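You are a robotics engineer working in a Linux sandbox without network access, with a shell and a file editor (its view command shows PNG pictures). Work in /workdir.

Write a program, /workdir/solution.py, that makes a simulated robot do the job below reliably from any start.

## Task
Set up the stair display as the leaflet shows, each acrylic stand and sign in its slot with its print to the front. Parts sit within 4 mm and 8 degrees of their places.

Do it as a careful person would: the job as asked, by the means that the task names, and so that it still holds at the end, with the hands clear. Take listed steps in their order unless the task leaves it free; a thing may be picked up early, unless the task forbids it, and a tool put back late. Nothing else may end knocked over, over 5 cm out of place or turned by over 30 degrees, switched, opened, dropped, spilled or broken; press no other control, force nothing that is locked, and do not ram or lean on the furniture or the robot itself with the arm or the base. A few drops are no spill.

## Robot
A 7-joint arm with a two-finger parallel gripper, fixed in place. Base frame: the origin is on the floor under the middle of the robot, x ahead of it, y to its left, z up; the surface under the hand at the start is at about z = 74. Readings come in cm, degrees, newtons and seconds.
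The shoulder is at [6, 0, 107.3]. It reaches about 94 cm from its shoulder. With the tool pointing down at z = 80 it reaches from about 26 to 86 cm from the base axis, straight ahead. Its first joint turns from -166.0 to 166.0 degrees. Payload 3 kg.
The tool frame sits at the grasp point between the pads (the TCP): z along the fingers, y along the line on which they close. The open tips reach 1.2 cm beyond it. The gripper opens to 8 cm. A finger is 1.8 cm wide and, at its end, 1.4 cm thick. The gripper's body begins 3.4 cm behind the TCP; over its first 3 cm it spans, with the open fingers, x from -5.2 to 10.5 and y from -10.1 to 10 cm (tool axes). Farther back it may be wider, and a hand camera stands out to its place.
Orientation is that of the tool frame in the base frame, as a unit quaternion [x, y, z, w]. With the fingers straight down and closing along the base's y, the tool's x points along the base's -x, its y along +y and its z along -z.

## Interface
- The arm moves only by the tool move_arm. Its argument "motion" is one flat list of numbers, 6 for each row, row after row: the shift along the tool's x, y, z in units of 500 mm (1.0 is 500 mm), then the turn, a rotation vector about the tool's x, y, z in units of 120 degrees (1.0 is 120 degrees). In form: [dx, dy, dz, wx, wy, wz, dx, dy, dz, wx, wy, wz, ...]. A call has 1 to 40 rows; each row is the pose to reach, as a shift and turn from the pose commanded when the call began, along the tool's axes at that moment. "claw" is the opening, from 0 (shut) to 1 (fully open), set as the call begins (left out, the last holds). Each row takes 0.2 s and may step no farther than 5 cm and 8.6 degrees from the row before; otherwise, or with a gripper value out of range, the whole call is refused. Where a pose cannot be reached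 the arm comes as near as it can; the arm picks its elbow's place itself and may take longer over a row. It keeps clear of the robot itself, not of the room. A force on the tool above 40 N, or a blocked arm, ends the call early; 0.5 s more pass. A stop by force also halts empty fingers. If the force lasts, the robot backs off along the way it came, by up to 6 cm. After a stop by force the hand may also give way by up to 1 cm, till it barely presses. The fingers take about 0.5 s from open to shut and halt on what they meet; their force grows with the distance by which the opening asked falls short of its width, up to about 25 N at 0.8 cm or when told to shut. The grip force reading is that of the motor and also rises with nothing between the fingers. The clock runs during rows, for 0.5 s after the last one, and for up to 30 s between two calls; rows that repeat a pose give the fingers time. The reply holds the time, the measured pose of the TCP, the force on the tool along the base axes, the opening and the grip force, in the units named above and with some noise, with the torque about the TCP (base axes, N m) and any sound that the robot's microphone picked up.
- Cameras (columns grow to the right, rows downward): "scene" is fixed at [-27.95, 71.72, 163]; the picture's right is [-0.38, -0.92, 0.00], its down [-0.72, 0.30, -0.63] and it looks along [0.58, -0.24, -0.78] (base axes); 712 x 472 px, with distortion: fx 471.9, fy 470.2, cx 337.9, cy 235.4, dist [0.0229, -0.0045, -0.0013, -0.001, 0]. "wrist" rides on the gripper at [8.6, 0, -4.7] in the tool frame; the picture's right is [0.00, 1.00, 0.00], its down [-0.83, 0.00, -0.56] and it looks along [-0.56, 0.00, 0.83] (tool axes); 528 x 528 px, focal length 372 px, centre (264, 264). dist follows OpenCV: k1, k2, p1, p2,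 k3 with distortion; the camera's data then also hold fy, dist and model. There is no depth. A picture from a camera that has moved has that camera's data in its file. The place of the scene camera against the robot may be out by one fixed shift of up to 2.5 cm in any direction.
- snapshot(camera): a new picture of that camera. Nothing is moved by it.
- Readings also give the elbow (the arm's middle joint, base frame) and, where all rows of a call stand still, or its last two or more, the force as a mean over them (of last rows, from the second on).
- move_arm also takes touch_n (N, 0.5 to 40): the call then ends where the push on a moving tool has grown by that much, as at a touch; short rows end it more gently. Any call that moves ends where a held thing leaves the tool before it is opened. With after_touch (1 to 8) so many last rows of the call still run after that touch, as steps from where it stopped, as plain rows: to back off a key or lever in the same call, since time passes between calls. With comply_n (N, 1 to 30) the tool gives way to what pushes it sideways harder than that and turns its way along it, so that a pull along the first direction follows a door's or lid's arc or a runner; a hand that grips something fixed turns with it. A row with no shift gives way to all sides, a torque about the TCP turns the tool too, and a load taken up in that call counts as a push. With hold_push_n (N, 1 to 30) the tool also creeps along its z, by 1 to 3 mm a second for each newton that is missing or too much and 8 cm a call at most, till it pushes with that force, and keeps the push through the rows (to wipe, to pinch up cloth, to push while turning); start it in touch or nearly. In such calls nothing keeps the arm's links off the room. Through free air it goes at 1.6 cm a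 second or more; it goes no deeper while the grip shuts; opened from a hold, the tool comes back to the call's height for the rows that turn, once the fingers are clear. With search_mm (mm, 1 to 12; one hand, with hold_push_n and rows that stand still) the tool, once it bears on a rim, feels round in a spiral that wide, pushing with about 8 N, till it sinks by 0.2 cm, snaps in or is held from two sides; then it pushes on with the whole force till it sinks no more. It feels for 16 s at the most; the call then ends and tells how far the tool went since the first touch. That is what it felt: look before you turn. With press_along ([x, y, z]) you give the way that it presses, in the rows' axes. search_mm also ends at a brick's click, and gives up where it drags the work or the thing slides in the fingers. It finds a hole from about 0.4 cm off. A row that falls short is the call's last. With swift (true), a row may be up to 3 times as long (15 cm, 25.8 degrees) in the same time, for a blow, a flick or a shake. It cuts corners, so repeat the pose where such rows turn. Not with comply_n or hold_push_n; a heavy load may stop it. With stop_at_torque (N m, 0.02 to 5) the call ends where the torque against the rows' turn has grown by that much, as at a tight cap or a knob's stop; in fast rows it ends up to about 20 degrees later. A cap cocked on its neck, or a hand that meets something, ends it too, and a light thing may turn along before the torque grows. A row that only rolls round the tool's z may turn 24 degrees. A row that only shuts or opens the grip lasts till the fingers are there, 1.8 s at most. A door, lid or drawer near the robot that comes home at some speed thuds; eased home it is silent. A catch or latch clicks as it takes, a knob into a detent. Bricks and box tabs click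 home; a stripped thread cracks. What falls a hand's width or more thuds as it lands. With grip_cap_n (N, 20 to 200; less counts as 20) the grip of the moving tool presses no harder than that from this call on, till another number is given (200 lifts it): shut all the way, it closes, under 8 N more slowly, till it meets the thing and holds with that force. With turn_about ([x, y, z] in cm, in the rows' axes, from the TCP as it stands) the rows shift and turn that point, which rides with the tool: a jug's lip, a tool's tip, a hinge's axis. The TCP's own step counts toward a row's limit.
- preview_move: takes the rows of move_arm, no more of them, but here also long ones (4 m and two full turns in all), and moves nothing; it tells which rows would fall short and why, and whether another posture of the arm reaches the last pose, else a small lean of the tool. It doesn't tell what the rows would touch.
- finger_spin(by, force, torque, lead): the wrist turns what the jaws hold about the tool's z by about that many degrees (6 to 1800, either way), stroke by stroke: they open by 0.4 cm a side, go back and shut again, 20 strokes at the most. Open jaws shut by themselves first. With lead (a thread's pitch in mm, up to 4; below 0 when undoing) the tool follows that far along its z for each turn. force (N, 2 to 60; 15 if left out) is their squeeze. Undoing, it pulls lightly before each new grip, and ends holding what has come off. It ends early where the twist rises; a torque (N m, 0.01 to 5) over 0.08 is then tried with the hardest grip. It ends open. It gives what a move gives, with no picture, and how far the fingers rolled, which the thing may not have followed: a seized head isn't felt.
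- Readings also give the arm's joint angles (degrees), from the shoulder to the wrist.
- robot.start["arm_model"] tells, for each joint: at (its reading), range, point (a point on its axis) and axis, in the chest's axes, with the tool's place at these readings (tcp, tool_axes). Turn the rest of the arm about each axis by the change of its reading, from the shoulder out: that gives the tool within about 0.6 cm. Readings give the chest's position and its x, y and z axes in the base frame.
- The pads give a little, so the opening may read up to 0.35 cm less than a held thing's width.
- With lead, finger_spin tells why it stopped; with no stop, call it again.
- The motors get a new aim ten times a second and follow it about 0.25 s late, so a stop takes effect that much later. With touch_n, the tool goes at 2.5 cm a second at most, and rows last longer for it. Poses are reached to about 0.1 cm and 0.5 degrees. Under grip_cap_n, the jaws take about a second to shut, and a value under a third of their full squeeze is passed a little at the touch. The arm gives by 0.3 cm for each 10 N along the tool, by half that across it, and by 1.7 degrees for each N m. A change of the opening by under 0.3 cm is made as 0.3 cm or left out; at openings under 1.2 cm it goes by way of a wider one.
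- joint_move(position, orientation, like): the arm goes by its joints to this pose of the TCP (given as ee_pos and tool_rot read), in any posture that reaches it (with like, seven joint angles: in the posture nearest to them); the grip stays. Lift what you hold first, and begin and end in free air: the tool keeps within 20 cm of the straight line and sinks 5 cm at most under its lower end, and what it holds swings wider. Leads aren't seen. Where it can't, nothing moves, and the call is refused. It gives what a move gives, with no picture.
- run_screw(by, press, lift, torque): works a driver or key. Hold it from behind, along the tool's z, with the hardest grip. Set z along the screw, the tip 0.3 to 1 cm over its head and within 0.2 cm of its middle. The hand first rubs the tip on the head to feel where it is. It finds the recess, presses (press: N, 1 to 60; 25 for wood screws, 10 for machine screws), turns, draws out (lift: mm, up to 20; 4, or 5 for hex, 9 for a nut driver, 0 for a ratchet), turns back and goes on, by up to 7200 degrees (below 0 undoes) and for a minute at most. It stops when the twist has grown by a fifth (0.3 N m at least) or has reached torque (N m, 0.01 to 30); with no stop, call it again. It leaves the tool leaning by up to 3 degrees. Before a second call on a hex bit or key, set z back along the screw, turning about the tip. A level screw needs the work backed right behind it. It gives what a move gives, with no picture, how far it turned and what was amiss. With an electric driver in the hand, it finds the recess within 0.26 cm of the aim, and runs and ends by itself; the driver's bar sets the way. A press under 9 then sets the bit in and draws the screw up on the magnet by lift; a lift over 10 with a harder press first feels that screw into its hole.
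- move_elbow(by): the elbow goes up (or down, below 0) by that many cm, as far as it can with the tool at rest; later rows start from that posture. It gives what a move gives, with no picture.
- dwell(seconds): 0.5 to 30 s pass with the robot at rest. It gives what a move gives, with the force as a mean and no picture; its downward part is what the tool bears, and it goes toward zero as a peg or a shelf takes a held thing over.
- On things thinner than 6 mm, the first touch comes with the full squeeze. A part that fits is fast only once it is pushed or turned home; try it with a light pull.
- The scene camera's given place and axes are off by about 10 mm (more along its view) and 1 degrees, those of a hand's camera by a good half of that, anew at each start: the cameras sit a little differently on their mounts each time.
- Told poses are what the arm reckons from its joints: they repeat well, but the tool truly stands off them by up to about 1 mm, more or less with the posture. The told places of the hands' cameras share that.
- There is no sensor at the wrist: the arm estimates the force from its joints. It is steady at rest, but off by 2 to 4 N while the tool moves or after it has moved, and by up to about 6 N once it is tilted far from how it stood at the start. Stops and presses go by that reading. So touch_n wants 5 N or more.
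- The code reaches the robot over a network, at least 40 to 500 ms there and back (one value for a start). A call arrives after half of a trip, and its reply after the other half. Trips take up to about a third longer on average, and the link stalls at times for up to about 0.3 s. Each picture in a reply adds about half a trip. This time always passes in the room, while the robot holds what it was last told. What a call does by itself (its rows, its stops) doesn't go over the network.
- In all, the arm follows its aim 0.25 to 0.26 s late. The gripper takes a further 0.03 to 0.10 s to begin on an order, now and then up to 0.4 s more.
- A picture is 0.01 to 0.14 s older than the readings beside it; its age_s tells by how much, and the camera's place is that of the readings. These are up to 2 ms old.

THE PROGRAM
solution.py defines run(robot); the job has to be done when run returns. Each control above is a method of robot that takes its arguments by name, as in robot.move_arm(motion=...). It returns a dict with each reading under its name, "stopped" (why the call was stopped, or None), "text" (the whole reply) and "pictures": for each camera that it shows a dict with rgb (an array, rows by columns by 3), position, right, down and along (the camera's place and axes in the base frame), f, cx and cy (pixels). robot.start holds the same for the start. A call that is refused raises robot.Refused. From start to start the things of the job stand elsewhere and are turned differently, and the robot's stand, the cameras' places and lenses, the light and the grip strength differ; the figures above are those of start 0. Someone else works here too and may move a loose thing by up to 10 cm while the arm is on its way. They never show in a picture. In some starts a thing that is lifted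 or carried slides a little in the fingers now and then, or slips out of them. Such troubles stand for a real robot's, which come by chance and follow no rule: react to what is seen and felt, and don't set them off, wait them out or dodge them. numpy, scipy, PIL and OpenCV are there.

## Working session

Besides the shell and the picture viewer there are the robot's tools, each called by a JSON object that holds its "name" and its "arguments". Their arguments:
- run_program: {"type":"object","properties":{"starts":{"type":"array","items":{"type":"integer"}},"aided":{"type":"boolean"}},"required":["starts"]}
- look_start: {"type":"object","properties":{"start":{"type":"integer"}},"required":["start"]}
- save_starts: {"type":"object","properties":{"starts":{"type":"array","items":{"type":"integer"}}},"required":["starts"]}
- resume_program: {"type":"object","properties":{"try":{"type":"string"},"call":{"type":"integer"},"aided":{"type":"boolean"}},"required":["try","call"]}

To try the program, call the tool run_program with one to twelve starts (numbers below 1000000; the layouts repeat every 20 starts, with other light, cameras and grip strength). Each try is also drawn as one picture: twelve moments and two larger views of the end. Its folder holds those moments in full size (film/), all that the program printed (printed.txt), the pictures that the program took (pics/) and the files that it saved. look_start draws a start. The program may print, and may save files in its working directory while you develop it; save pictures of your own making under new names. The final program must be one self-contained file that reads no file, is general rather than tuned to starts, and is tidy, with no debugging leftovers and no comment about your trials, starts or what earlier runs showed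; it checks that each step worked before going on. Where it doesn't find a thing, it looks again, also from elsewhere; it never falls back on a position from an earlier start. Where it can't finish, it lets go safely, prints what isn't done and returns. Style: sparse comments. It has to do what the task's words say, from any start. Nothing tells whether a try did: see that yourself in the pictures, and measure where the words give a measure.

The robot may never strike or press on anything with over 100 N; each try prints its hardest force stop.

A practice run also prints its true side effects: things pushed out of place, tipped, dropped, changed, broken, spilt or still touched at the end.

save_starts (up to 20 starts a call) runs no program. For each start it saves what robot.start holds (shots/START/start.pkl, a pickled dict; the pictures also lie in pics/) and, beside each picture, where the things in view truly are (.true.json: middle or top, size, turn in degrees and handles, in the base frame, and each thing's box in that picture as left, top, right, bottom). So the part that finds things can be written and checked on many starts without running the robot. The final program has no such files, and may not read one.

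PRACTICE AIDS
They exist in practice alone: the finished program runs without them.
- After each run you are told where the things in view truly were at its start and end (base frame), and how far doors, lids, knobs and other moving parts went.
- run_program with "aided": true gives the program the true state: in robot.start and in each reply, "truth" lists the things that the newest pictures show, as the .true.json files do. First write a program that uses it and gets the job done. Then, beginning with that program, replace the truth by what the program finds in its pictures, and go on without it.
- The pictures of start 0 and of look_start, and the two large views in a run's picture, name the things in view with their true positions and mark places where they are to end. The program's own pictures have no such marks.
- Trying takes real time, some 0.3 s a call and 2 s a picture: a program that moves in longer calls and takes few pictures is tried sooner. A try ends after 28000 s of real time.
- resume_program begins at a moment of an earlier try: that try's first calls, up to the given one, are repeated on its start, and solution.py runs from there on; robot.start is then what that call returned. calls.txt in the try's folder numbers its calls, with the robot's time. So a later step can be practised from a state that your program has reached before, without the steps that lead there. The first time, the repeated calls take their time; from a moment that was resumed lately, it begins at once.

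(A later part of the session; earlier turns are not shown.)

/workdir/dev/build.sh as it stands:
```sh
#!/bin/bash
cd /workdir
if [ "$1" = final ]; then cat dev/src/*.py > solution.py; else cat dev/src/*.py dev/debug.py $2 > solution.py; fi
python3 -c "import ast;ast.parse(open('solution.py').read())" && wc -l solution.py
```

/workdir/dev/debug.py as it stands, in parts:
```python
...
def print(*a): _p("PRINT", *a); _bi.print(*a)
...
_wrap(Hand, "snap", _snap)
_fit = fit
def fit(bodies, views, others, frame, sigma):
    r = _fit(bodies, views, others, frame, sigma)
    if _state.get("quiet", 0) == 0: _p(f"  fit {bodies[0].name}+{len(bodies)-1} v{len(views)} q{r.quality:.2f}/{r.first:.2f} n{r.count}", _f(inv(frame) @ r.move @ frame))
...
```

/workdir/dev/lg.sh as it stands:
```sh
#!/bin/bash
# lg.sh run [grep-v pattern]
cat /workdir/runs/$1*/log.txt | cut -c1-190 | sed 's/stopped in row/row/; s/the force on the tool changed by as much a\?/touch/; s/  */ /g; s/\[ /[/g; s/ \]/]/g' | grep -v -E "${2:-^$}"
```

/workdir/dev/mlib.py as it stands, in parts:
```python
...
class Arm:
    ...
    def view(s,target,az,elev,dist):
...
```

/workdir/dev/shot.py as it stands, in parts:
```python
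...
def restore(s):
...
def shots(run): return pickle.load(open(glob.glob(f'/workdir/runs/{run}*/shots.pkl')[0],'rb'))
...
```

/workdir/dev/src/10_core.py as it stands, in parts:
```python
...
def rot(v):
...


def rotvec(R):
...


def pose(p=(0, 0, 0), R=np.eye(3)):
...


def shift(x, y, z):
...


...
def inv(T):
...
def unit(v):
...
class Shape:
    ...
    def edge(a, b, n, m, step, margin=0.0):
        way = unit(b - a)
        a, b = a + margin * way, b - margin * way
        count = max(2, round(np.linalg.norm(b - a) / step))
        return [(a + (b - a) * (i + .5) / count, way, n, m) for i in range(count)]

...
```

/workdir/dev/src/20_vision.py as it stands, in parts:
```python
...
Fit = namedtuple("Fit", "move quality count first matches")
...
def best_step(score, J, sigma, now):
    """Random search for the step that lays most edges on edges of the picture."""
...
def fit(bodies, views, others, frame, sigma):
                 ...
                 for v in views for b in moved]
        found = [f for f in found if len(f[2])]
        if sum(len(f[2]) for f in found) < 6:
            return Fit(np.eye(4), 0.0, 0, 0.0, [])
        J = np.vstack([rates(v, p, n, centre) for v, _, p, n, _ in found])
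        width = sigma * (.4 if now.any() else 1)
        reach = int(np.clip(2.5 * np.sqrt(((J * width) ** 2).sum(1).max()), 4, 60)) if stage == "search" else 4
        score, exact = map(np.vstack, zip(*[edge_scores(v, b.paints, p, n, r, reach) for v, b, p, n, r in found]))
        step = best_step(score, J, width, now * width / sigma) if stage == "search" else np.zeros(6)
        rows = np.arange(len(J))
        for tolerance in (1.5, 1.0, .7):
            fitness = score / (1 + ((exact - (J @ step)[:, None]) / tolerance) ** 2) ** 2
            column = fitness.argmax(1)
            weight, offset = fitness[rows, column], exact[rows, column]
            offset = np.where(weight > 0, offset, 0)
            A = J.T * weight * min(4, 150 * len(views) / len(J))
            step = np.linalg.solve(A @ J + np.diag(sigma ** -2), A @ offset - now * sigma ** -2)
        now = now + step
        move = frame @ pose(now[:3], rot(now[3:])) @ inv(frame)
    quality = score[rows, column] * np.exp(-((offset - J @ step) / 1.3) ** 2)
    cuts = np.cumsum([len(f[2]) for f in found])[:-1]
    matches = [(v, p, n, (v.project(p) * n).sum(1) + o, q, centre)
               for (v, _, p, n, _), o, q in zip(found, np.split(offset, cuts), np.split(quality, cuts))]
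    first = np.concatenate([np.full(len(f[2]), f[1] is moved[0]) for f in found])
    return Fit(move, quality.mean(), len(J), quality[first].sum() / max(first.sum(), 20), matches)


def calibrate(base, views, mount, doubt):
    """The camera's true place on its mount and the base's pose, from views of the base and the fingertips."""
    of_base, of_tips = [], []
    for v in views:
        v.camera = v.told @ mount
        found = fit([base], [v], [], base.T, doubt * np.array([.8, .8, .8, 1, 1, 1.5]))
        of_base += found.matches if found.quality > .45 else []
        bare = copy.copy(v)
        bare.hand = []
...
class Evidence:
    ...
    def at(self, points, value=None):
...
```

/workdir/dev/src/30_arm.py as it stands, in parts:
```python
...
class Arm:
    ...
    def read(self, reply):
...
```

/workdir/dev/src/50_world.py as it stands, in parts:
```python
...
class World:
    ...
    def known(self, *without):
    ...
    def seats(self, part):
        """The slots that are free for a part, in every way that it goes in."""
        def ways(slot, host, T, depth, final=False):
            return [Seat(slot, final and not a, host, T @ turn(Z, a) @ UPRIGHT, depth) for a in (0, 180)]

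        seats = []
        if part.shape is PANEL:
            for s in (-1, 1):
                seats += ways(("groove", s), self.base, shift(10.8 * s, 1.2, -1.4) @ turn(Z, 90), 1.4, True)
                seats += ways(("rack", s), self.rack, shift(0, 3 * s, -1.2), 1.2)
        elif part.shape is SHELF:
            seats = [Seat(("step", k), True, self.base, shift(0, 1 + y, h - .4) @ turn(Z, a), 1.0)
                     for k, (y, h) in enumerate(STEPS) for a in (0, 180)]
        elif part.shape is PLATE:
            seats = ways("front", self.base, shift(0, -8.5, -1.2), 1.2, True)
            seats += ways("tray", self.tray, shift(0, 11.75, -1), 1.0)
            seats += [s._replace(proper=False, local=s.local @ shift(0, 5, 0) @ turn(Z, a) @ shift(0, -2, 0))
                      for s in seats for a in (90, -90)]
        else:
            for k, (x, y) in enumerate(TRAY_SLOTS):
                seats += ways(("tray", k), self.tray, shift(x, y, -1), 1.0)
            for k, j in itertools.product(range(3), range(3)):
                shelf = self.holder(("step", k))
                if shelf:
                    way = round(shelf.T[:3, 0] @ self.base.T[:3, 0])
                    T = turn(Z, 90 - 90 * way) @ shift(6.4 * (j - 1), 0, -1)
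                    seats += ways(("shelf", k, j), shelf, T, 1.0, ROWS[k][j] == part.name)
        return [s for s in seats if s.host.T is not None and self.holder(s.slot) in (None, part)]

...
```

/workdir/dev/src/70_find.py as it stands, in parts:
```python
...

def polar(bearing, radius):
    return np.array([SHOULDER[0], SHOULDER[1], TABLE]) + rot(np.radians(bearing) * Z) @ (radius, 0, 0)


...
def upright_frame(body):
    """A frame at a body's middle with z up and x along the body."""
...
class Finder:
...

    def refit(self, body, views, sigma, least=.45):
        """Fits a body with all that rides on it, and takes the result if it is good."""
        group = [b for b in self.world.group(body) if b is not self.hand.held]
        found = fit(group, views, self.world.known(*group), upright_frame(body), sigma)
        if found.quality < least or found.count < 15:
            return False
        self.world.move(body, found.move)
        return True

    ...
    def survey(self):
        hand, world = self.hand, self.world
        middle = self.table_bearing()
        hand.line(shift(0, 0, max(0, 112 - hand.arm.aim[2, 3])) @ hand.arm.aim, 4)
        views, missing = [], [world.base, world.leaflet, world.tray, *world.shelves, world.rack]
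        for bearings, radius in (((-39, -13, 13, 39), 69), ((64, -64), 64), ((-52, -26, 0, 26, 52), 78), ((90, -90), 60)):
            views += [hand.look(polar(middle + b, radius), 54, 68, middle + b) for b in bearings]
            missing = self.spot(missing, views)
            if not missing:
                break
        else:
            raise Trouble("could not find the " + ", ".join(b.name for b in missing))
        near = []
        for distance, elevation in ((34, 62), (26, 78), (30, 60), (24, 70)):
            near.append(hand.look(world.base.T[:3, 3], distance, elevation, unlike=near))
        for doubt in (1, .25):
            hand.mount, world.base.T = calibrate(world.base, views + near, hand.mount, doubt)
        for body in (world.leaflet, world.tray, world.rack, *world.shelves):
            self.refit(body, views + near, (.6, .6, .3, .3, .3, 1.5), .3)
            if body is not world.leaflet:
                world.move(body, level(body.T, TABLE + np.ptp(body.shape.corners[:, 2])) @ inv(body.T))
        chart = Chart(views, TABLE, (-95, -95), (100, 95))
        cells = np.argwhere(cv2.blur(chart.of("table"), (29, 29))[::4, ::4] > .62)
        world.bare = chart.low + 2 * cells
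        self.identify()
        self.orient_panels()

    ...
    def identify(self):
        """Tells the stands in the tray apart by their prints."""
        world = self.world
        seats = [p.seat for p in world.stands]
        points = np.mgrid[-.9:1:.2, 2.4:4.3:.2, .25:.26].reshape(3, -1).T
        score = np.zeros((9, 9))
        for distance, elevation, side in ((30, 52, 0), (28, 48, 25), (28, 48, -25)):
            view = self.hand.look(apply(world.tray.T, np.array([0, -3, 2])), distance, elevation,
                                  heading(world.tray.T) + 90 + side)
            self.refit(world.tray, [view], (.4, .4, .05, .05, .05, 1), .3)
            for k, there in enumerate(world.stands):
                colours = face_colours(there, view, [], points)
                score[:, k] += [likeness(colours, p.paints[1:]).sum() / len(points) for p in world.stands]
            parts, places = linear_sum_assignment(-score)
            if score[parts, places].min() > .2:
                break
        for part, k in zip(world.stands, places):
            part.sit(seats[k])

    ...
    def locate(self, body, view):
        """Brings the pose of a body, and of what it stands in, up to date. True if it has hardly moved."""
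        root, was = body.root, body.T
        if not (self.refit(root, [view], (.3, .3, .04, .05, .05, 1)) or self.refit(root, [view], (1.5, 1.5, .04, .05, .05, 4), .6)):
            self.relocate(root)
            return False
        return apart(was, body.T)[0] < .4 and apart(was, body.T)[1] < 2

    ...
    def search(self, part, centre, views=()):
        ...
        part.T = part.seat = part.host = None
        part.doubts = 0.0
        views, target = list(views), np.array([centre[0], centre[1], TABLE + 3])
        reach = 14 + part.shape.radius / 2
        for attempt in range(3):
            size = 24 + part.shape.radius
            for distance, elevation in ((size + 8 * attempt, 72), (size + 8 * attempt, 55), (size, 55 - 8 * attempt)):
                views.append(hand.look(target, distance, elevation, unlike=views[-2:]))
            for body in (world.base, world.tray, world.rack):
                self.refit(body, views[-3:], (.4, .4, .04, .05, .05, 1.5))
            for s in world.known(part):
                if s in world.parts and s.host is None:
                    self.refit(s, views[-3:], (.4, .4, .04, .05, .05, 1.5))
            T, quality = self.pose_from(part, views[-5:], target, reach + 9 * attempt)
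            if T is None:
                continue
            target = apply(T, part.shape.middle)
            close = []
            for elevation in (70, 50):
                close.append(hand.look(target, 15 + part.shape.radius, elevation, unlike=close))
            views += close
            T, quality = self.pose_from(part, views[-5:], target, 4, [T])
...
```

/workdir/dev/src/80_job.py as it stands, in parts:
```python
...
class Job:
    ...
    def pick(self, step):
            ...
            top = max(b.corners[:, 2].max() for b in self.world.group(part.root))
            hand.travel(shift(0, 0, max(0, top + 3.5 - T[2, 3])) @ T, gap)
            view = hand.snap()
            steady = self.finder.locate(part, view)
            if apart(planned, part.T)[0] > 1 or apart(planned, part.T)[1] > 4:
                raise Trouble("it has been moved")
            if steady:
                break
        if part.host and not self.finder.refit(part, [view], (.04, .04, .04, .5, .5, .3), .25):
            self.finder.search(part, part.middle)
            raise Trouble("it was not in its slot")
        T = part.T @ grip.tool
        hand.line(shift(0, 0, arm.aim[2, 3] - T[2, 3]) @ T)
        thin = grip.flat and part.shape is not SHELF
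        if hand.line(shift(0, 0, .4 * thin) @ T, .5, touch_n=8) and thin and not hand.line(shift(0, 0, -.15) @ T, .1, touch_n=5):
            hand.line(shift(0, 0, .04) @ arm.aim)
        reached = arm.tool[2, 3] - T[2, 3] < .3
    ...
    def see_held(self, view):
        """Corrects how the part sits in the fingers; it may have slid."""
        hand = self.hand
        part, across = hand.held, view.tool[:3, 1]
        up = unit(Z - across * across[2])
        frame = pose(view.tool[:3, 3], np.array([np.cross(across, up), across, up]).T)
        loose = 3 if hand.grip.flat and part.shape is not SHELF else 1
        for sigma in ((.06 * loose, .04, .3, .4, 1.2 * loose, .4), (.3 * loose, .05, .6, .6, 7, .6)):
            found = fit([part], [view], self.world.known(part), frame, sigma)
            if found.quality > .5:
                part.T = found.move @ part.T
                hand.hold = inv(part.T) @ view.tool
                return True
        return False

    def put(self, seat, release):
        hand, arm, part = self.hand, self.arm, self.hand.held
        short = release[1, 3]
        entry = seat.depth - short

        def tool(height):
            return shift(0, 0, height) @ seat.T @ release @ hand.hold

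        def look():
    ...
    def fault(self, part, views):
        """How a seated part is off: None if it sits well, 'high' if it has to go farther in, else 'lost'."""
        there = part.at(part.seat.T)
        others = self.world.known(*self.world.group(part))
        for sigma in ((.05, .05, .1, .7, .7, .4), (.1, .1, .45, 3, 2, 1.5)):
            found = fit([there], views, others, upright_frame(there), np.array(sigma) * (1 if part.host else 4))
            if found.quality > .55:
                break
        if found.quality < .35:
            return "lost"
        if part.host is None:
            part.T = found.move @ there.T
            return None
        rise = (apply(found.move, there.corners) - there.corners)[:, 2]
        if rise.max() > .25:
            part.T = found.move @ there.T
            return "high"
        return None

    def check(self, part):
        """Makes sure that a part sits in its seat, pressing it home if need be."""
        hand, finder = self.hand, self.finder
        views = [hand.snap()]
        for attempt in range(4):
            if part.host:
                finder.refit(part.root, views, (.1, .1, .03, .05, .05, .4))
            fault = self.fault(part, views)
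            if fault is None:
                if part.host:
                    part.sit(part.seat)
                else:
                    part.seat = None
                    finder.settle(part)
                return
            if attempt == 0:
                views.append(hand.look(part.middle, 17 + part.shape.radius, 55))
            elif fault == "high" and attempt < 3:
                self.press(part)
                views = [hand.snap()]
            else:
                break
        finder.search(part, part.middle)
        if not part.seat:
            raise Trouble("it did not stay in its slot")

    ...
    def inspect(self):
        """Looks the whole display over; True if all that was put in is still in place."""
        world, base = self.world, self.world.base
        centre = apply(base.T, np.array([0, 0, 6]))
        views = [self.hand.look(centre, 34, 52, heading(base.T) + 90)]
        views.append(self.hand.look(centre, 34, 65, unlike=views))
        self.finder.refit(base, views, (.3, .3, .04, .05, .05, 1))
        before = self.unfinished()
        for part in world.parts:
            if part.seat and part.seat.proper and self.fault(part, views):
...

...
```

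View /workdir/v/a.png

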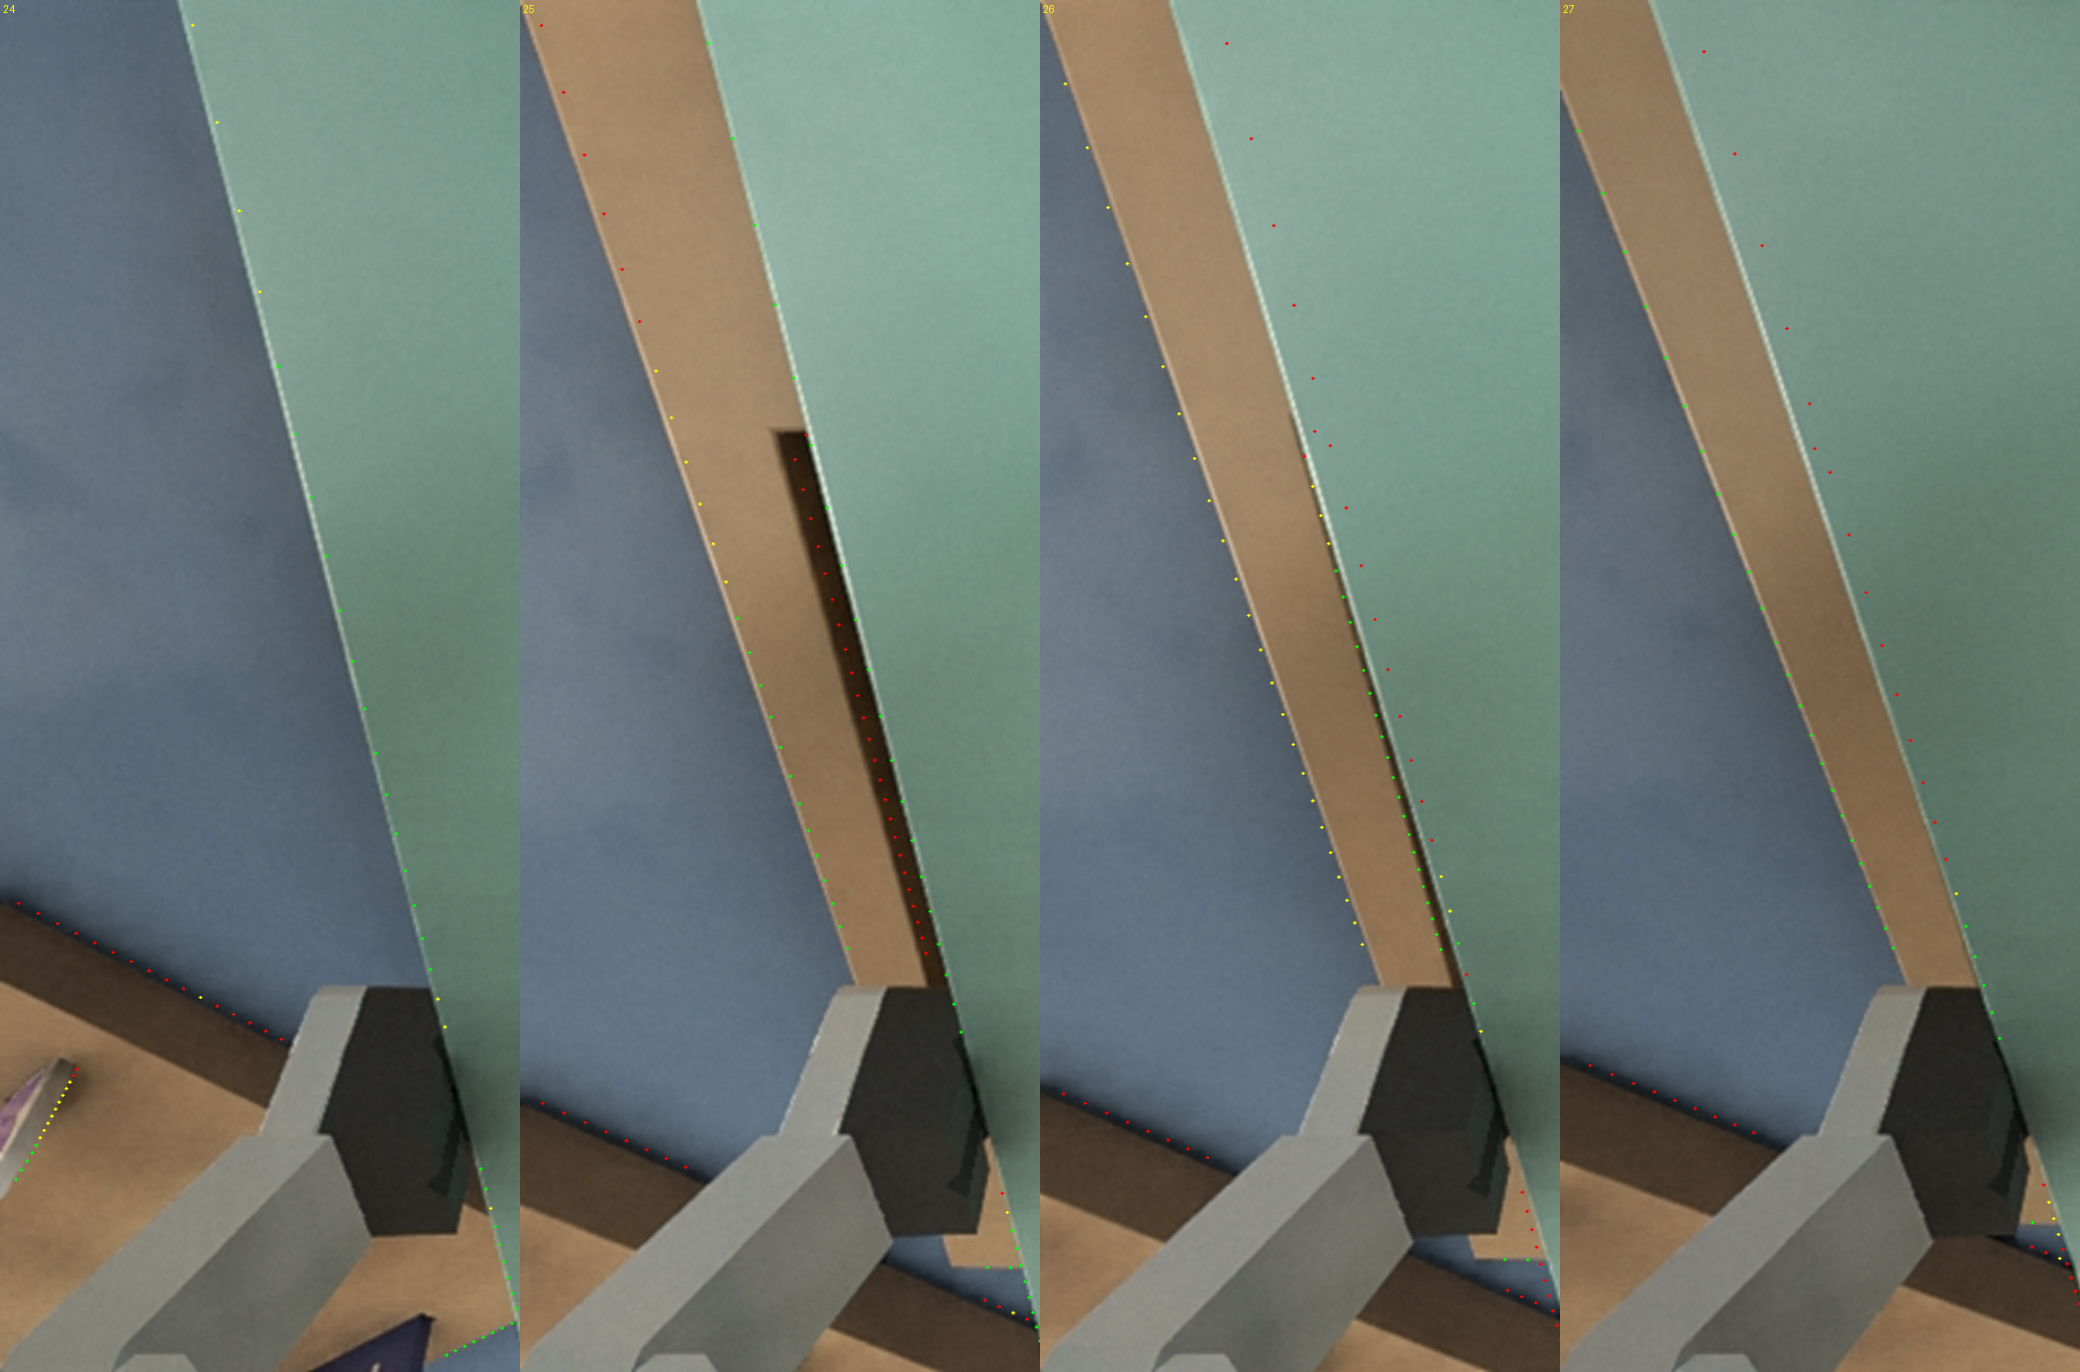

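```bash
cd /workdir && python3 - <<'E'
p='dev/src/20_vision.py'; s=open(p).read()
old=s[s.index("        rows = np.arange(len(J))\n        for tolerance"):s.index("    quality = score[rows, column]")]
new='''        # Each picture may also be shifted a little, and its blur may make things look fatter.
        J = np.c_[J, np.vstack([np.kron([v is u for u in views], np.c_[n, np.ones(len(n))]) for v, _, _, n, _ in found])]
        prior = np.r_[sigma, (.8, .8, .4) * len(views)] ** -2
        rows, step, before = np.arange(len(J)), np.pad(step, (0, 3 * len(views))), np.pad(now, (0, 3 * len(views)))
        for tolerance in (1.5, 1.0, .7):
            fitness = score / (1 + ((exact - (J @ step)[:, None]) / tolerance) ** 2) ** 2
            column = fitness.argmax(1)
            weight, offset = fitness[rows, column], exact[rows, column]
            offset = np.where(weight > 0, offset, 0)
            A = J.T * weight * min(1.5, 150 * len(views) / len(J))
            step = np.linalg.solve(A @ J + np.diag(prior), A @ offset - before * prior)
        now = now + step[:6]
        move = frame @ pose(now[:3], rot(now[3:])) @ inv(frame)
'''
s=s.replace(old,new)
s=s.replace('''def calibrate(base''','''def least_move(bodies, views, others, frame, sigmas):
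    """The fit within the narrowest of the sigmas, unless a wider one is clearly better."""
    best = fit(bodies, views, others, frame, sigmas[0])
    for sigma in sigmas[1:]:
        if best.quality < .88:
            found = fit(bodies, views, others, frame, sigma)
            best = found if found.quality > best.quality + .07 else best
    return best


def calibrate(base''')
open(p,'w').write(s)

p='dev/src/70_find.py'; s=open(p).read()
s=s.replace('''    def refit(self, body, views, sigma, least=.45):
        """Fits a body with all that rides on it, and takes the result if it is good."""
        group = [b for b in self.world.group(body) if b is not self.hand.held]
        found = fit(group, views, self.world.known(*group), upright_frame(body), sigma)
''','''    def refit(self, body, views, *sigmas, least=.45):
        """Fits a body with all that rides on it, and takes the result if it is good."""
        group = self.world.group(body)
        found = least_move(group, views, self.world.known(*group), upright_frame(body), sigmas or (STILL, NUDGED))
''')
s=s.replace('''def polar(bearing''','''STILL = (.07, .07, .03, .05, .05, .2)
NUDGED = (.4, .4, .04, .05, .05, 1.2)
SHIFTED = (1.5, 1.5, .04, .05, .05, 4)


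def polar(bearing''')
s=s.replace("(.6, .6, .3, .3, .3, 1.5), .3)","(.6, .6, .3, .3, .3, 1.5), least=.3)")
s=s.replace("(.4, .4, .05, .05, .05, 1), .3)","NUDGED, least=.3)")
s=s.replace("if not (self.refit(root, [view], (.3, .3, .04, .05, .05, 1)) or self.refit(root, [view], (1.5, 1.5, .04, .05, .05, 4), .6)):","if not (self.refit(root, [view]) or self.refit(root, [view], SHIFTED, least=.6)):")
s=s.replace('''            for body in (world.base, world.tray, world.rack):
                self.refit(body, views[-3:], (.4, .4, .04, .05, .05, 1.5))
            for s in world.known(part):
                if s in world.parts and s.host is None:
                    self.refit(s, views[-3:], (.4, .4, .04, .05, .05, 1.5))
''','''            for body in world.known(world.leaflet):
                if body.host is None:
                    self.refit(body, views[-3:])
''')
open(p,'w').write(s)

p='dev/src/80_job.py'; s=open(p).read()
s=s.replace("(.04, .04, .04, .5, .5, .3), .25)","(.04, .04, .04, .5, .5, .3), least=.25)")
old=s[s.index("        for sigma in ((.06 * loose"):s.index("    def put(")]
new='''        sigmas = (.05 * loose, .04, .05, .4, loose, .4), (.06 * loose, .04, .4, .4, 2, .4), (.3 * loose, .05, .6, .6, 8, .6)
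        found = least_move([part], [view], self.world.known(part), frame, sigmas)
        if found.quality > .45:
            part.T = found.move @ part.T
            hand.hold = inv(part.T) @ view.tool

'''
s=s.replace(old,new)
s=s.replace("finder.refit(part.root, views, (.1, .1, .03, .05, .05, .4))","finder.refit(part.root, views)")
s=s.replace("self.finder.refit(base, views, (.3, .3, .04, .05, .05, 1))","self.finder.refit(base, views)")
old=s[s.index("        for sigma in ((.05, .05, .1, .7"):s.index("        if found.quality < .35:")]
new='''        sigmas = np.array([(.05, .05, .06, .7, .7, .4), (.1, .1, .45, 3, 2, 1.5)]) * (1 if part.host else 4)
        found = least_move([there], views, others, upright_frame(there), sigmas)
'''
s=s.replace(old,new)
open(p,'w').write(s)
p='dev/src/50_world.py'; s=open(p).read()
s=s.replace('shift(0, -8.5, -1.2), 1.2, True','shift(0, -8.5, -1.4), 1.4, True')
open(p,'w').write(s)
p='dev/debug.py'; s=open(p).read()
s=s.replace('''_fit = fit
def fit(bodies, views, others, frame, sigma):
    r = _fit(bodies, views, others, frame, sigma)''','''_fit = least_move
def least_move(bodies, views, others, frame, sigma):
    r = _fit(bodies, views, others, frame, sigma)''')
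open(p,'w').write(s)
E
cat > dev/t13.py <<'E'
exec(open('/workdir/dev/shot.py').read())
S=shots(sys.argv[1])
for i,s in enumerate(S):
    if s['held'] is None or S[i-1]['held'] is not None: continue
    v,w=restore(s); part=w.bodies[s['held']]
    across=v.tool[:3,1]; up=unit(Z-across*across[2]); frame=pose(v.tool[:3,3],np.array([np.cross(across,up),across,up]).T)
    o=[]
    for dz in (0,.3,.6):
      for sg in ((.05,.04,.05,.4,1,.4),(.06,.04,.4,.4,2,.4)):
        r=fit([part.at(shift(0,0,dz)@part.T)],[v],w.known(part),frame,sg); d=inv(frame)@r.move@frame
        o.append(f"q{r.quality:.2f} x{d[0,3]:5.2f} z{d[2,3]+dz:5.2f} r{np.degrees(rotvec(d))[1]:4.1f}")
    print(i+1,part.name[:5],' | '.join(o))
E
python3 dev/t13.py 011_start2
```

```text
12 side  q0.78 x-0.02 z 0.05 r 0.1 | q0.78 x-0.02 z 0.06 r 0.1 | q0.75 x-0.02 z 0.28 r 1.0 | q0.78 x-0.02 z 0.06 r 0.1 | q0.74 x-0.01 z 0.60 r-0.0 | q0.78 x-0.03 z 0.06 r 0.1
21 side  q0.74 x 0.06 z 0.02 r 0.1 | q0.74 x 0.07 z 0.03 r 0.1 | q0.66 x-0.05 z 0.21 r-0.5 | q0.74 x 0.07 z 0.03 r 0.1 | q0.51 x 0.02 z 0.59 r 0.7 | q0.74 x 0.06 z 0.03 r 0.1
24 shelf q0.84 x 0.06 z 0.03 r-0.1 | q0.84 x 0.07 z 0.03 r-0.1 | q0.75 x 0.06 z 0.07 r-0.1 | q0.84 x 0.07 z 0.03 r-0.1 | q0.17 x-0.02 z 0.59 r-0.8 | q0.84 x 0.07 z 0.03 r-0.1
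30 shelf q0.77 x 0.02 z 0.03 r 0.1 | q0.77 x 0.02 z 0.04 r 0.1 | q0.64 x 0.02 z 0.13 r-0.5 | q0.77 x 0.02 z 0.04 r 0.1 | q0.26 x-0.05 z 0.58 r-1.5 | q0.77 x 0.02 z 0.04 r 0.1
34 shelf q0.62 x-0.00 z 0.02 r 0.3 | q0.68 x 0.13 z-0.03 r-0.4 | q0.51 x-0.00 z 0.10 r-0.4 | q0.68 x 0.14 z-0.03 r-0.4 | q0.03 x 0.00 z 0.62 r 0.2 | q0.63 x-0.01 z 0.02 r 0.3
37 cloud q0.66 x 0.03 z 0.06 r-0.2 | q0.67 x-0.01 z 0.15 r 0.6 | q0.64 x-0.02 z 0.29 r 0.3 | q0.67 x-0.01 z 0.15 r 0.6 | q0.55 x-0.01 z 0.59 r 0.1 | q0.66 x-0.01 z 0.15 r 1.0
40 star q0.63 x 0.03 z 0.04 r-0.4 | q0.65 x 0.00 z 0.12 r-0.2 | q0.62 x-0.04 z 0.27 r 0.5 | q0.65 x-0.00 z 0.13 r-0.2 | q0.58 x-0.01 z 0.59 r 0.2 | q0.64 x-0.00 z 0.13 r-0.3
44 fish q0.64 x 0.03 z 0.04 r-0.1 | q0.65 x 0.02 z 0.07 r 0.4 | q0.61 x-0.01 z 0.28 r 0.1 | q0.65 x 0.02 z 0.07 r 0.6 | q0.52 x-0.01 z 0.58 r-0.0 | q0.64 x 0.02 z 0.08 r 0.8
48 cat q0.70 x-0.02 z 0.00 r 0.7 | q0.66 x-0.02 z 0.18 r 1.4 | q0.70 x-0.07 z 0.27 r 0.6 | q0.66 x-0.03 z 0.19 r 1.3 | q0.65 x-0.01 z 0.60 r-0.4 | q0.72 x-0.02 z 0.19 r-1.6
52 rabbi q0.68 x 0.01 z 0.01 r-0.1 | q0.69 x-0.00 z 0.03 r-0.3 | q0.64 x-0.02 z 0.29 r 0.7 | q0.71 x-0.01 z 0.04 r-0.3 | q0.58 x 0.00 z 0.61 r-0.1 | q0.71 x-0.02 z 0.05 r-0.3
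56 bear q0.81 x 0.01 z 0.02 r-0.1 | q0.81 x 0.00 z 0.03 r-0.2 | q0.81 x-0.04 z 0.28 r 0.7 | q0.81 x-0.00 z 0.04 r-0.2 | q0.72 x-0.02 z 0.59 r 0.3 | q0.81 x-0.02 z 0.14 r 0.3
60 frog q0.61 x 0.03 z 0.04 r 0.3 | q0.67 x 0.04 z 0.08 r 2.1 | q0.49 x-0.02 z 0.25 r 0.5 | q0.68 x 0.03 z 0.08 r 2.4 | q0.43 x-0.07 z 0.57 r 0.2 | q0.69 x 0.03 z 0.08 r 2.7
64 bird q0.60 x-0.00 z 0.05 r 0.5 | q0.70 x 0.00 z 0.11 r 2.7 | q0.44 x-0.05 z 0.28 r 0.8 | q0.70 x-0.01 z 0.11 r 2.7 | q0.22 x-0.00 z 0.60 r-0.0 | q0.70 x-0.01 z 0.11 r 2.8
68 price q0.76 x 0.01 z 0.03 r-1.5 | q0.75 x-0.00 z 0.04 r-1.7 | q0.62 x 0.02 z 0.20 r 0.7 | q0.75 x-0.00 z 0.04 r-1.8 | q0.36 x 0.02 z 0.59 r-0.2 | q0.75 x 0.00 z 0.05 r-1.8
72 name  q0.63 x 0.04 z 0.02 r-0.1 | q0.63 x 0.01 z 0.09 r-0.4 | q0.61 x-0.05 z 0.26 r-0.5 | q0.63 x 0.01 z 0.11 r-0.4 | q0.43 x 0.01 z 0.59 r-0.2 | q0.62 x 0.01 z 0.12 r-0.5
```

```bash
cd /workdir && python3 dev/shot.py 011_start2 a 47,48,49,50 2.4 4 170,150,380,528; dev/lg.sh 011_start2 | grep -A14 'STEP cat'
```

```text
[190 343s p46] STEP cat c1.4 w0.5 tcp[-1.1 5.5 0.] tilt30/30 -> ('shelf', 1, 0) True rel0.0/0
[192 347s p47] fit tray+7 v1 q0.81/0.94 n116 [-0.01 -0.03 -0.02] [0. -0. -0.1]
[192 347s p47] fit cat+0 v1 q0.87/0.87 n44 [-0. -0. 0.01] [0. -0.3 -0.2]
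[196 354s p47] picked gap 0.49 q [14. 27. -39. 136. -51. 14. -66.]
[198 359s p48] held truth-est [-0.08 -0.1 -0.02] tilt 0
[198 359s p48] fit cat+0 v1 q0.71/0.71 n47 [-0.06 -0.03 0.25] [-0. 1.1 -0.4]
[198 359s p48] fit base+8 v1 q0.79/0.87 n731 [-0.04 0.03 0.02] [-0. -0. 0.1]
[201 363s p49] held truth-est [-0.2 0.04 -0.27] tilt 1
[201 363s p49] fit cat+0 v1 q0.72/0.72 n48 [-0.02 -0.02 0.03] [0.1 0.2 -0.4]
[201 363s p49] fit base+8 v1 q0.77/0.81 n548 [-0.02 -0.01 0.03] [-0. -0. -0.]
[203 366s p49] stop: row 6: touch [] [55.95, 22.43, 87.89] [0.7, -1.1, 1.6] 0.49
[204 368s p49] stop: row 5: touch [] [55.97, 22.47, 87.88] [0.2, -0.1, 2.3] 0.49
[204 368s p49] insert False left 1.3 of 1.0 off [0.65 -0.06] [0.2 -0.1 2.3]
[208 373s p49] stop: row 5: touch [] [55.89, 22.47, 87.86] [-1.7, 0.3, 1.5] 0.49
[209 374s p49] stop: row 5: touch [] [55.92, 22.5, 87.85] [-1.1, 0.2, 1.6] 0.49
```

View /workdir/v/a.png

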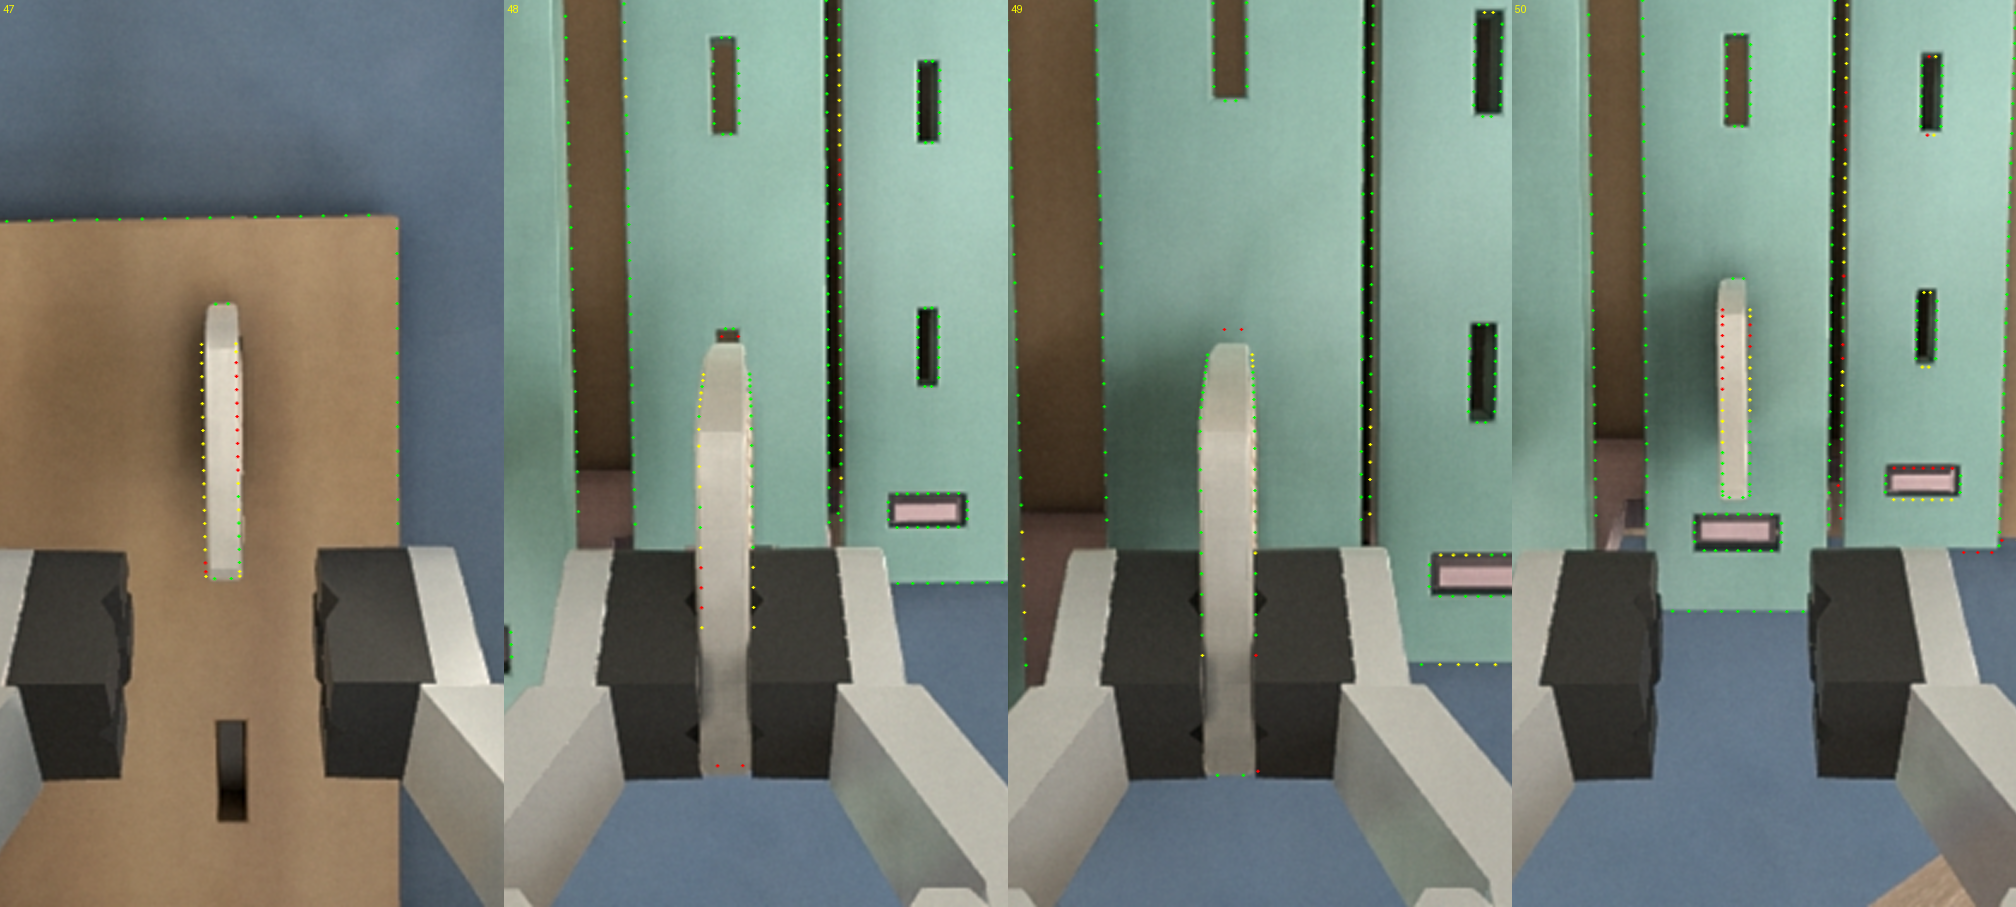

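```bash
cd /workdir && python3 - <<'E'
p='dev/src/10_core.py'; s=open(p).read()
s=s.replace("count = max(2, round(","count = max(3, round(")
open(p,'w').write(s)
p='dev/src/20_vision.py'; s=open(p).read()
s=s.replace('''        step = best_step(score, J,''','''        # Edges of a rare direction count for more.
        share = np.concatenate([(n @ n.T > .9).sum(1) ** -.5 for _, _, _, n, _ in found])
        share /= share.mean()
        step = best_step(score * share[:, None], J,''')
s=s.replace("weight, offset = fitness[rows, column], exact","weight, offset = share * fitness[rows, column], exact")
s=s.replace("Fit(move, quality.mean(), len(J)","Fit(move, (share * quality).mean(), len(J)")
open(p,'w').write(s)
E
python3 dev/t13.py 011_start2; cat dev/t9.py | head -30
```

```text
12 side  q0.76 x-0.02 z 0.06 r 0.2 | q0.76 x-0.02 z 0.06 r 0.1 | q0.69 x-0.02 z 0.28 r 1.1 | q0.76 x-0.02 z 0.06 r 0.1 | q0.66 x-0.00 z 0.60 r-0.1 | q0.76 x-0.02 z 0.06 r 0.1
21 side  q0.75 x 0.07 z 0.02 r 0.1 | q0.75 x 0.07 z 0.03 r 0.1 | q0.64 x 0.01 z 0.14 r-0.1 | q0.75 x 0.07 z 0.03 r 0.1 | q0.44 x 0.00 z 0.60 r 0.6 | q0.75 x 0.07 z 0.03 r 0.1
24 shelf q0.84 x 0.06 z 0.03 r-0.1 | q0.84 x 0.06 z 0.03 r-0.2 | q0.83 x 0.08 z 0.06 r-0.2 | q0.84 x 0.07 z 0.03 r-0.2 | q0.19 x-0.03 z 0.59 r-0.7 | q0.84 x 0.07 z 0.04 r-0.2
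30 shelf q0.75 x 0.02 z 0.03 r-0.0 | q0.75 x 0.02 z 0.04 r-0.1 | q0.49 x-0.02 z 0.20 r-1.1 | q0.75 x 0.02 z 0.04 r-0.1 | q0.27 x-0.05 z 0.58 r-1.5 | q0.76 x 0.02 z 0.04 r-0.1
34 shelf q0.67 x 0.12 z-0.02 r-0.4 | q0.68 x 0.13 z-0.02 r-0.4 | q0.30 x 0.02 z 0.22 r-1.4 | q0.68 x 0.13 z-0.02 r-0.4 | q0.05 x 0.03 z 0.61 r 0.0 | q0.61 x 0.00 z 0.02 r 0.2
37 cloud q0.67 x 0.02 z 0.06 r-0.2 | q0.67 x 0.01 z 0.08 r-0.4 | q0.64 x-0.06 z 0.24 r 0.6 | q0.67 x 0.01 z 0.08 r-0.4 | q0.45 x-0.01 z 0.57 r-0.0 | q0.64 x-0.00 z 0.14 r 1.2
40 star q0.66 x 0.04 z 0.09 r 0.3 | q0.65 x 0.00 z 0.12 r-0.2 | q0.57 x-0.05 z 0.26 r 0.6 | q0.66 x-0.00 z 0.13 r-0.3 | q0.48 x-0.01 z 0.59 r 0.1 | q0.66 x-0.01 z 0.13 r-0.4
44 fish q0.63 x 0.03 z 0.04 r-0.1 | q0.63 x 0.03 z 0.06 r 0.3 | q0.58 x-0.07 z 0.25 r 0.7 | q0.63 x 0.03 z 0.06 r 0.4 | q0.41 x-0.00 z 0.60 r-0.1 | q0.64 x 0.03 z 0.06 r 0.6
48 cat q0.73 x 0.05 z 0.03 r-0.7 | q0.73 x-0.01 z 0.14 r-1.3 | q0.72 x-0.06 z 0.25 r-1.8 | q0.73 x-0.01 z 0.16 r-1.5 | q0.60 x-0.01 z 0.60 r-0.3 | q0.73 x-0.02 z 0.19 r-1.7
52 rabbi q0.71 x 0.01 z 0.01 r-0.1 | q0.72 x-0.00 z 0.03 r-0.3 | q0.60 x-0.02 z 0.29 r 0.8 | q0.73 x-0.01 z 0.04 r-0.3 | q0.60 x-0.06 z 0.57 r 1.6 | q0.74 x-0.02 z 0.05 r-0.3
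56 bear q0.82 x 0.01 z 0.02 r-0.1 | q0.82 x 0.00 z 0.02 r-0.2 | q0.81 x-0.04 z 0.28 r 0.8 | q0.82 x-0.00 z 0.03 r-0.3 | q0.66 x-0.02 z 0.59 r 0.3 | q0.82 x-0.01 z 0.04 r-0.4
60 frog q0.65 x 0.03 z 0.03 r 0.3 | q0.69 x 0.03 z 0.08 r 1.7 | q0.42 x-0.02 z 0.24 r 0.6 | q0.69 x 0.03 z 0.08 r 1.8 | q0.40 x-0.06 z 0.57 r 0.2 | q0.69 x 0.03 z 0.08 r 1.8
64 bird q0.57 x-0.01 z 0.04 r 0.3 | q0.65 x-0.01 z 0.11 r 1.7 | q0.37 x-0.05 z 0.28 r 0.9 | q0.65 x-0.01 z 0.11 r 1.8 | q0.23 x-0.05 z 0.54 r 0.5 | q0.65 x-0.02 z 0.11 r 1.8
68 price q0.75 x 0.01 z 0.03 r-1.5 | q0.75 x-0.00 z 0.04 r-1.7 | q0.60 x 0.03 z 0.20 r 0.9 | q0.75 x 0.00 z 0.04 r-1.8 | q0.38 x 0.02 z 0.58 r-0.2 | q0.75 x 0.00 z 0.05 r-1.8
72 name  q0.61 x 0.04 z 0.02 r-0.2 | q0.61 x 0.01 z 0.09 r-0.4 | q0.59 x-0.05 z 0.26 r-0.5 | q0.61 x 0.01 z 0.11 r-0.4 | q0.38 x 0.00 z 0.59 r-0.2 | q0.61 x 0.00 z 0.12 r-0.5
exec(open('/workdir/dev/tv.py').read())
class FakeHand:
    held=None
    def __init__(s,st): s.mount=np.eye(4); s.balance=np.ones(3); s.robot=type('R',(),{'start':st})
for f in sorted(glob.glob('runs/007_start*/shots.pkl')):
    n=int(f.split('start')[1].split('/')[0]); S=pickle.load(open(f,'rb')); st=pickle.load(open(f'shots/{n}/start.pkl','rb'))
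    M=inv(pose(st['ee_pos'],Rotation.from_quat(st['tool_rot']).as_matrix()))@View(st['pictures']['wrist']).told
    V=[View(p) for p in S[:3]]
    for v in V:
        v.tool=v.told@inv(M); v.hand=[Body("finger", FINGER, ("black",), v.tool @ turn(Z, a) @ shift(0, 4, 0)) for a in (0, 180)]
    w=World(); h=FakeHand(st); F=Finder(h,w); t0=time.time()
    left=F.spot([w.base,w.leaflet,w.tray,*w.shelves,w.rack],V); tw=truth_world(n)
    e=lambda a,b: np.round(apart(a.T,b.T),1) if a.T is not None else None
    print(n,round(time.time()-t0,1),[b.name for b in left],h.mount[:3,3].round(2),'base',e(w.base,tw.base),'tray',e(w.tray,tw.tray),'rack',e(w.rack,tw.rack),[round(min(apart(s.T,t.T)[0] for t in tw.shelves if t.T is not None),1) for s in w.shelves if s.T is not None],w.leaflet.T[:3,3].round(1) if w.leaflet.T is not None else None, round(F.table_bearing()-bearing_of(tw.base.T[:3,3])))
    if n==int(sys.argv[1]): mont([overlay(v,w.known(),scale=1) for v in V],'v/a.png',3)
```

```bash
cd /workdir && python3 dev/t9.py 0 && dev/build.sh
```

```text
10 6.7 [] [ 0.13 -0.07 -0.07] base [0.2 0.1] tray [0.3 0.3] rack [0.4 0.3] [np.float64(0.4), np.float64(0.3), np.float64(0.3)] [84.2 -2.  74.6] 1
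14 6.6 [] [ 0.09 -0.34 -0.85] base [0.3 0.1] tray [0.4 0.2] rack [0.4 0.3] [np.float64(0.3), np.float64(0.3), np.float64(0.4)] [ 46.2 -72.5  75. ] 5
16 6.6 ['rack'] [ 0.01  0.04 -1.23] base [0.2 0.3] tray [0.2 0.3] rack None [np.float64(0.2), np.float64(0.2), np.float64(0.1)] [82.9 -6.9 75. ] 2
2 6.7 [] [ 0.73  0.16 -0.48] base [0.7 1. ] tray [0.8 1.3] rack [1.1 1.3] [np.float64(0.7), np.float64(1.0), np.float64(0.9)] [87.  -1.1 75. ] -7
4 6.7 [] [-0.34 -0.05 -0.23] base [0.2 0.4] tray [0.2 0.3] rack [0.2 0.2] [np.float64(0.2), np.float64(0.3), np.float64(0.1)] [83.  -1.9 74.7] -3
5 6.7 [] [-0.46  0.32  0.94] base [0.3 0.3] tray [0.4 0.2] rack [0.3 0.3] [np.float64(0.3), np.float64(0.3), np.float64(0.3)] [68.1 45.4 75.1] -5
7 6.7 [] [-0.05  0.04 -0.46] base [0.4 0.5] tray [0.4 0.7] rack [0.5 0.2] [np.float64(0.5), np.float64(0.6), np.float64(0.5)] [75.7 48.8 75. ] 7
8 6.6 [] [-0.08  0.44 -0.55] base [0.4 0.3] tray [0.4 0.1] rack [0.5 0.2] [np.float64(0.4), np.float64(0.5), np.float64(0.5)] [73.9 47.4 75. ] -19
1757 solution.py
```

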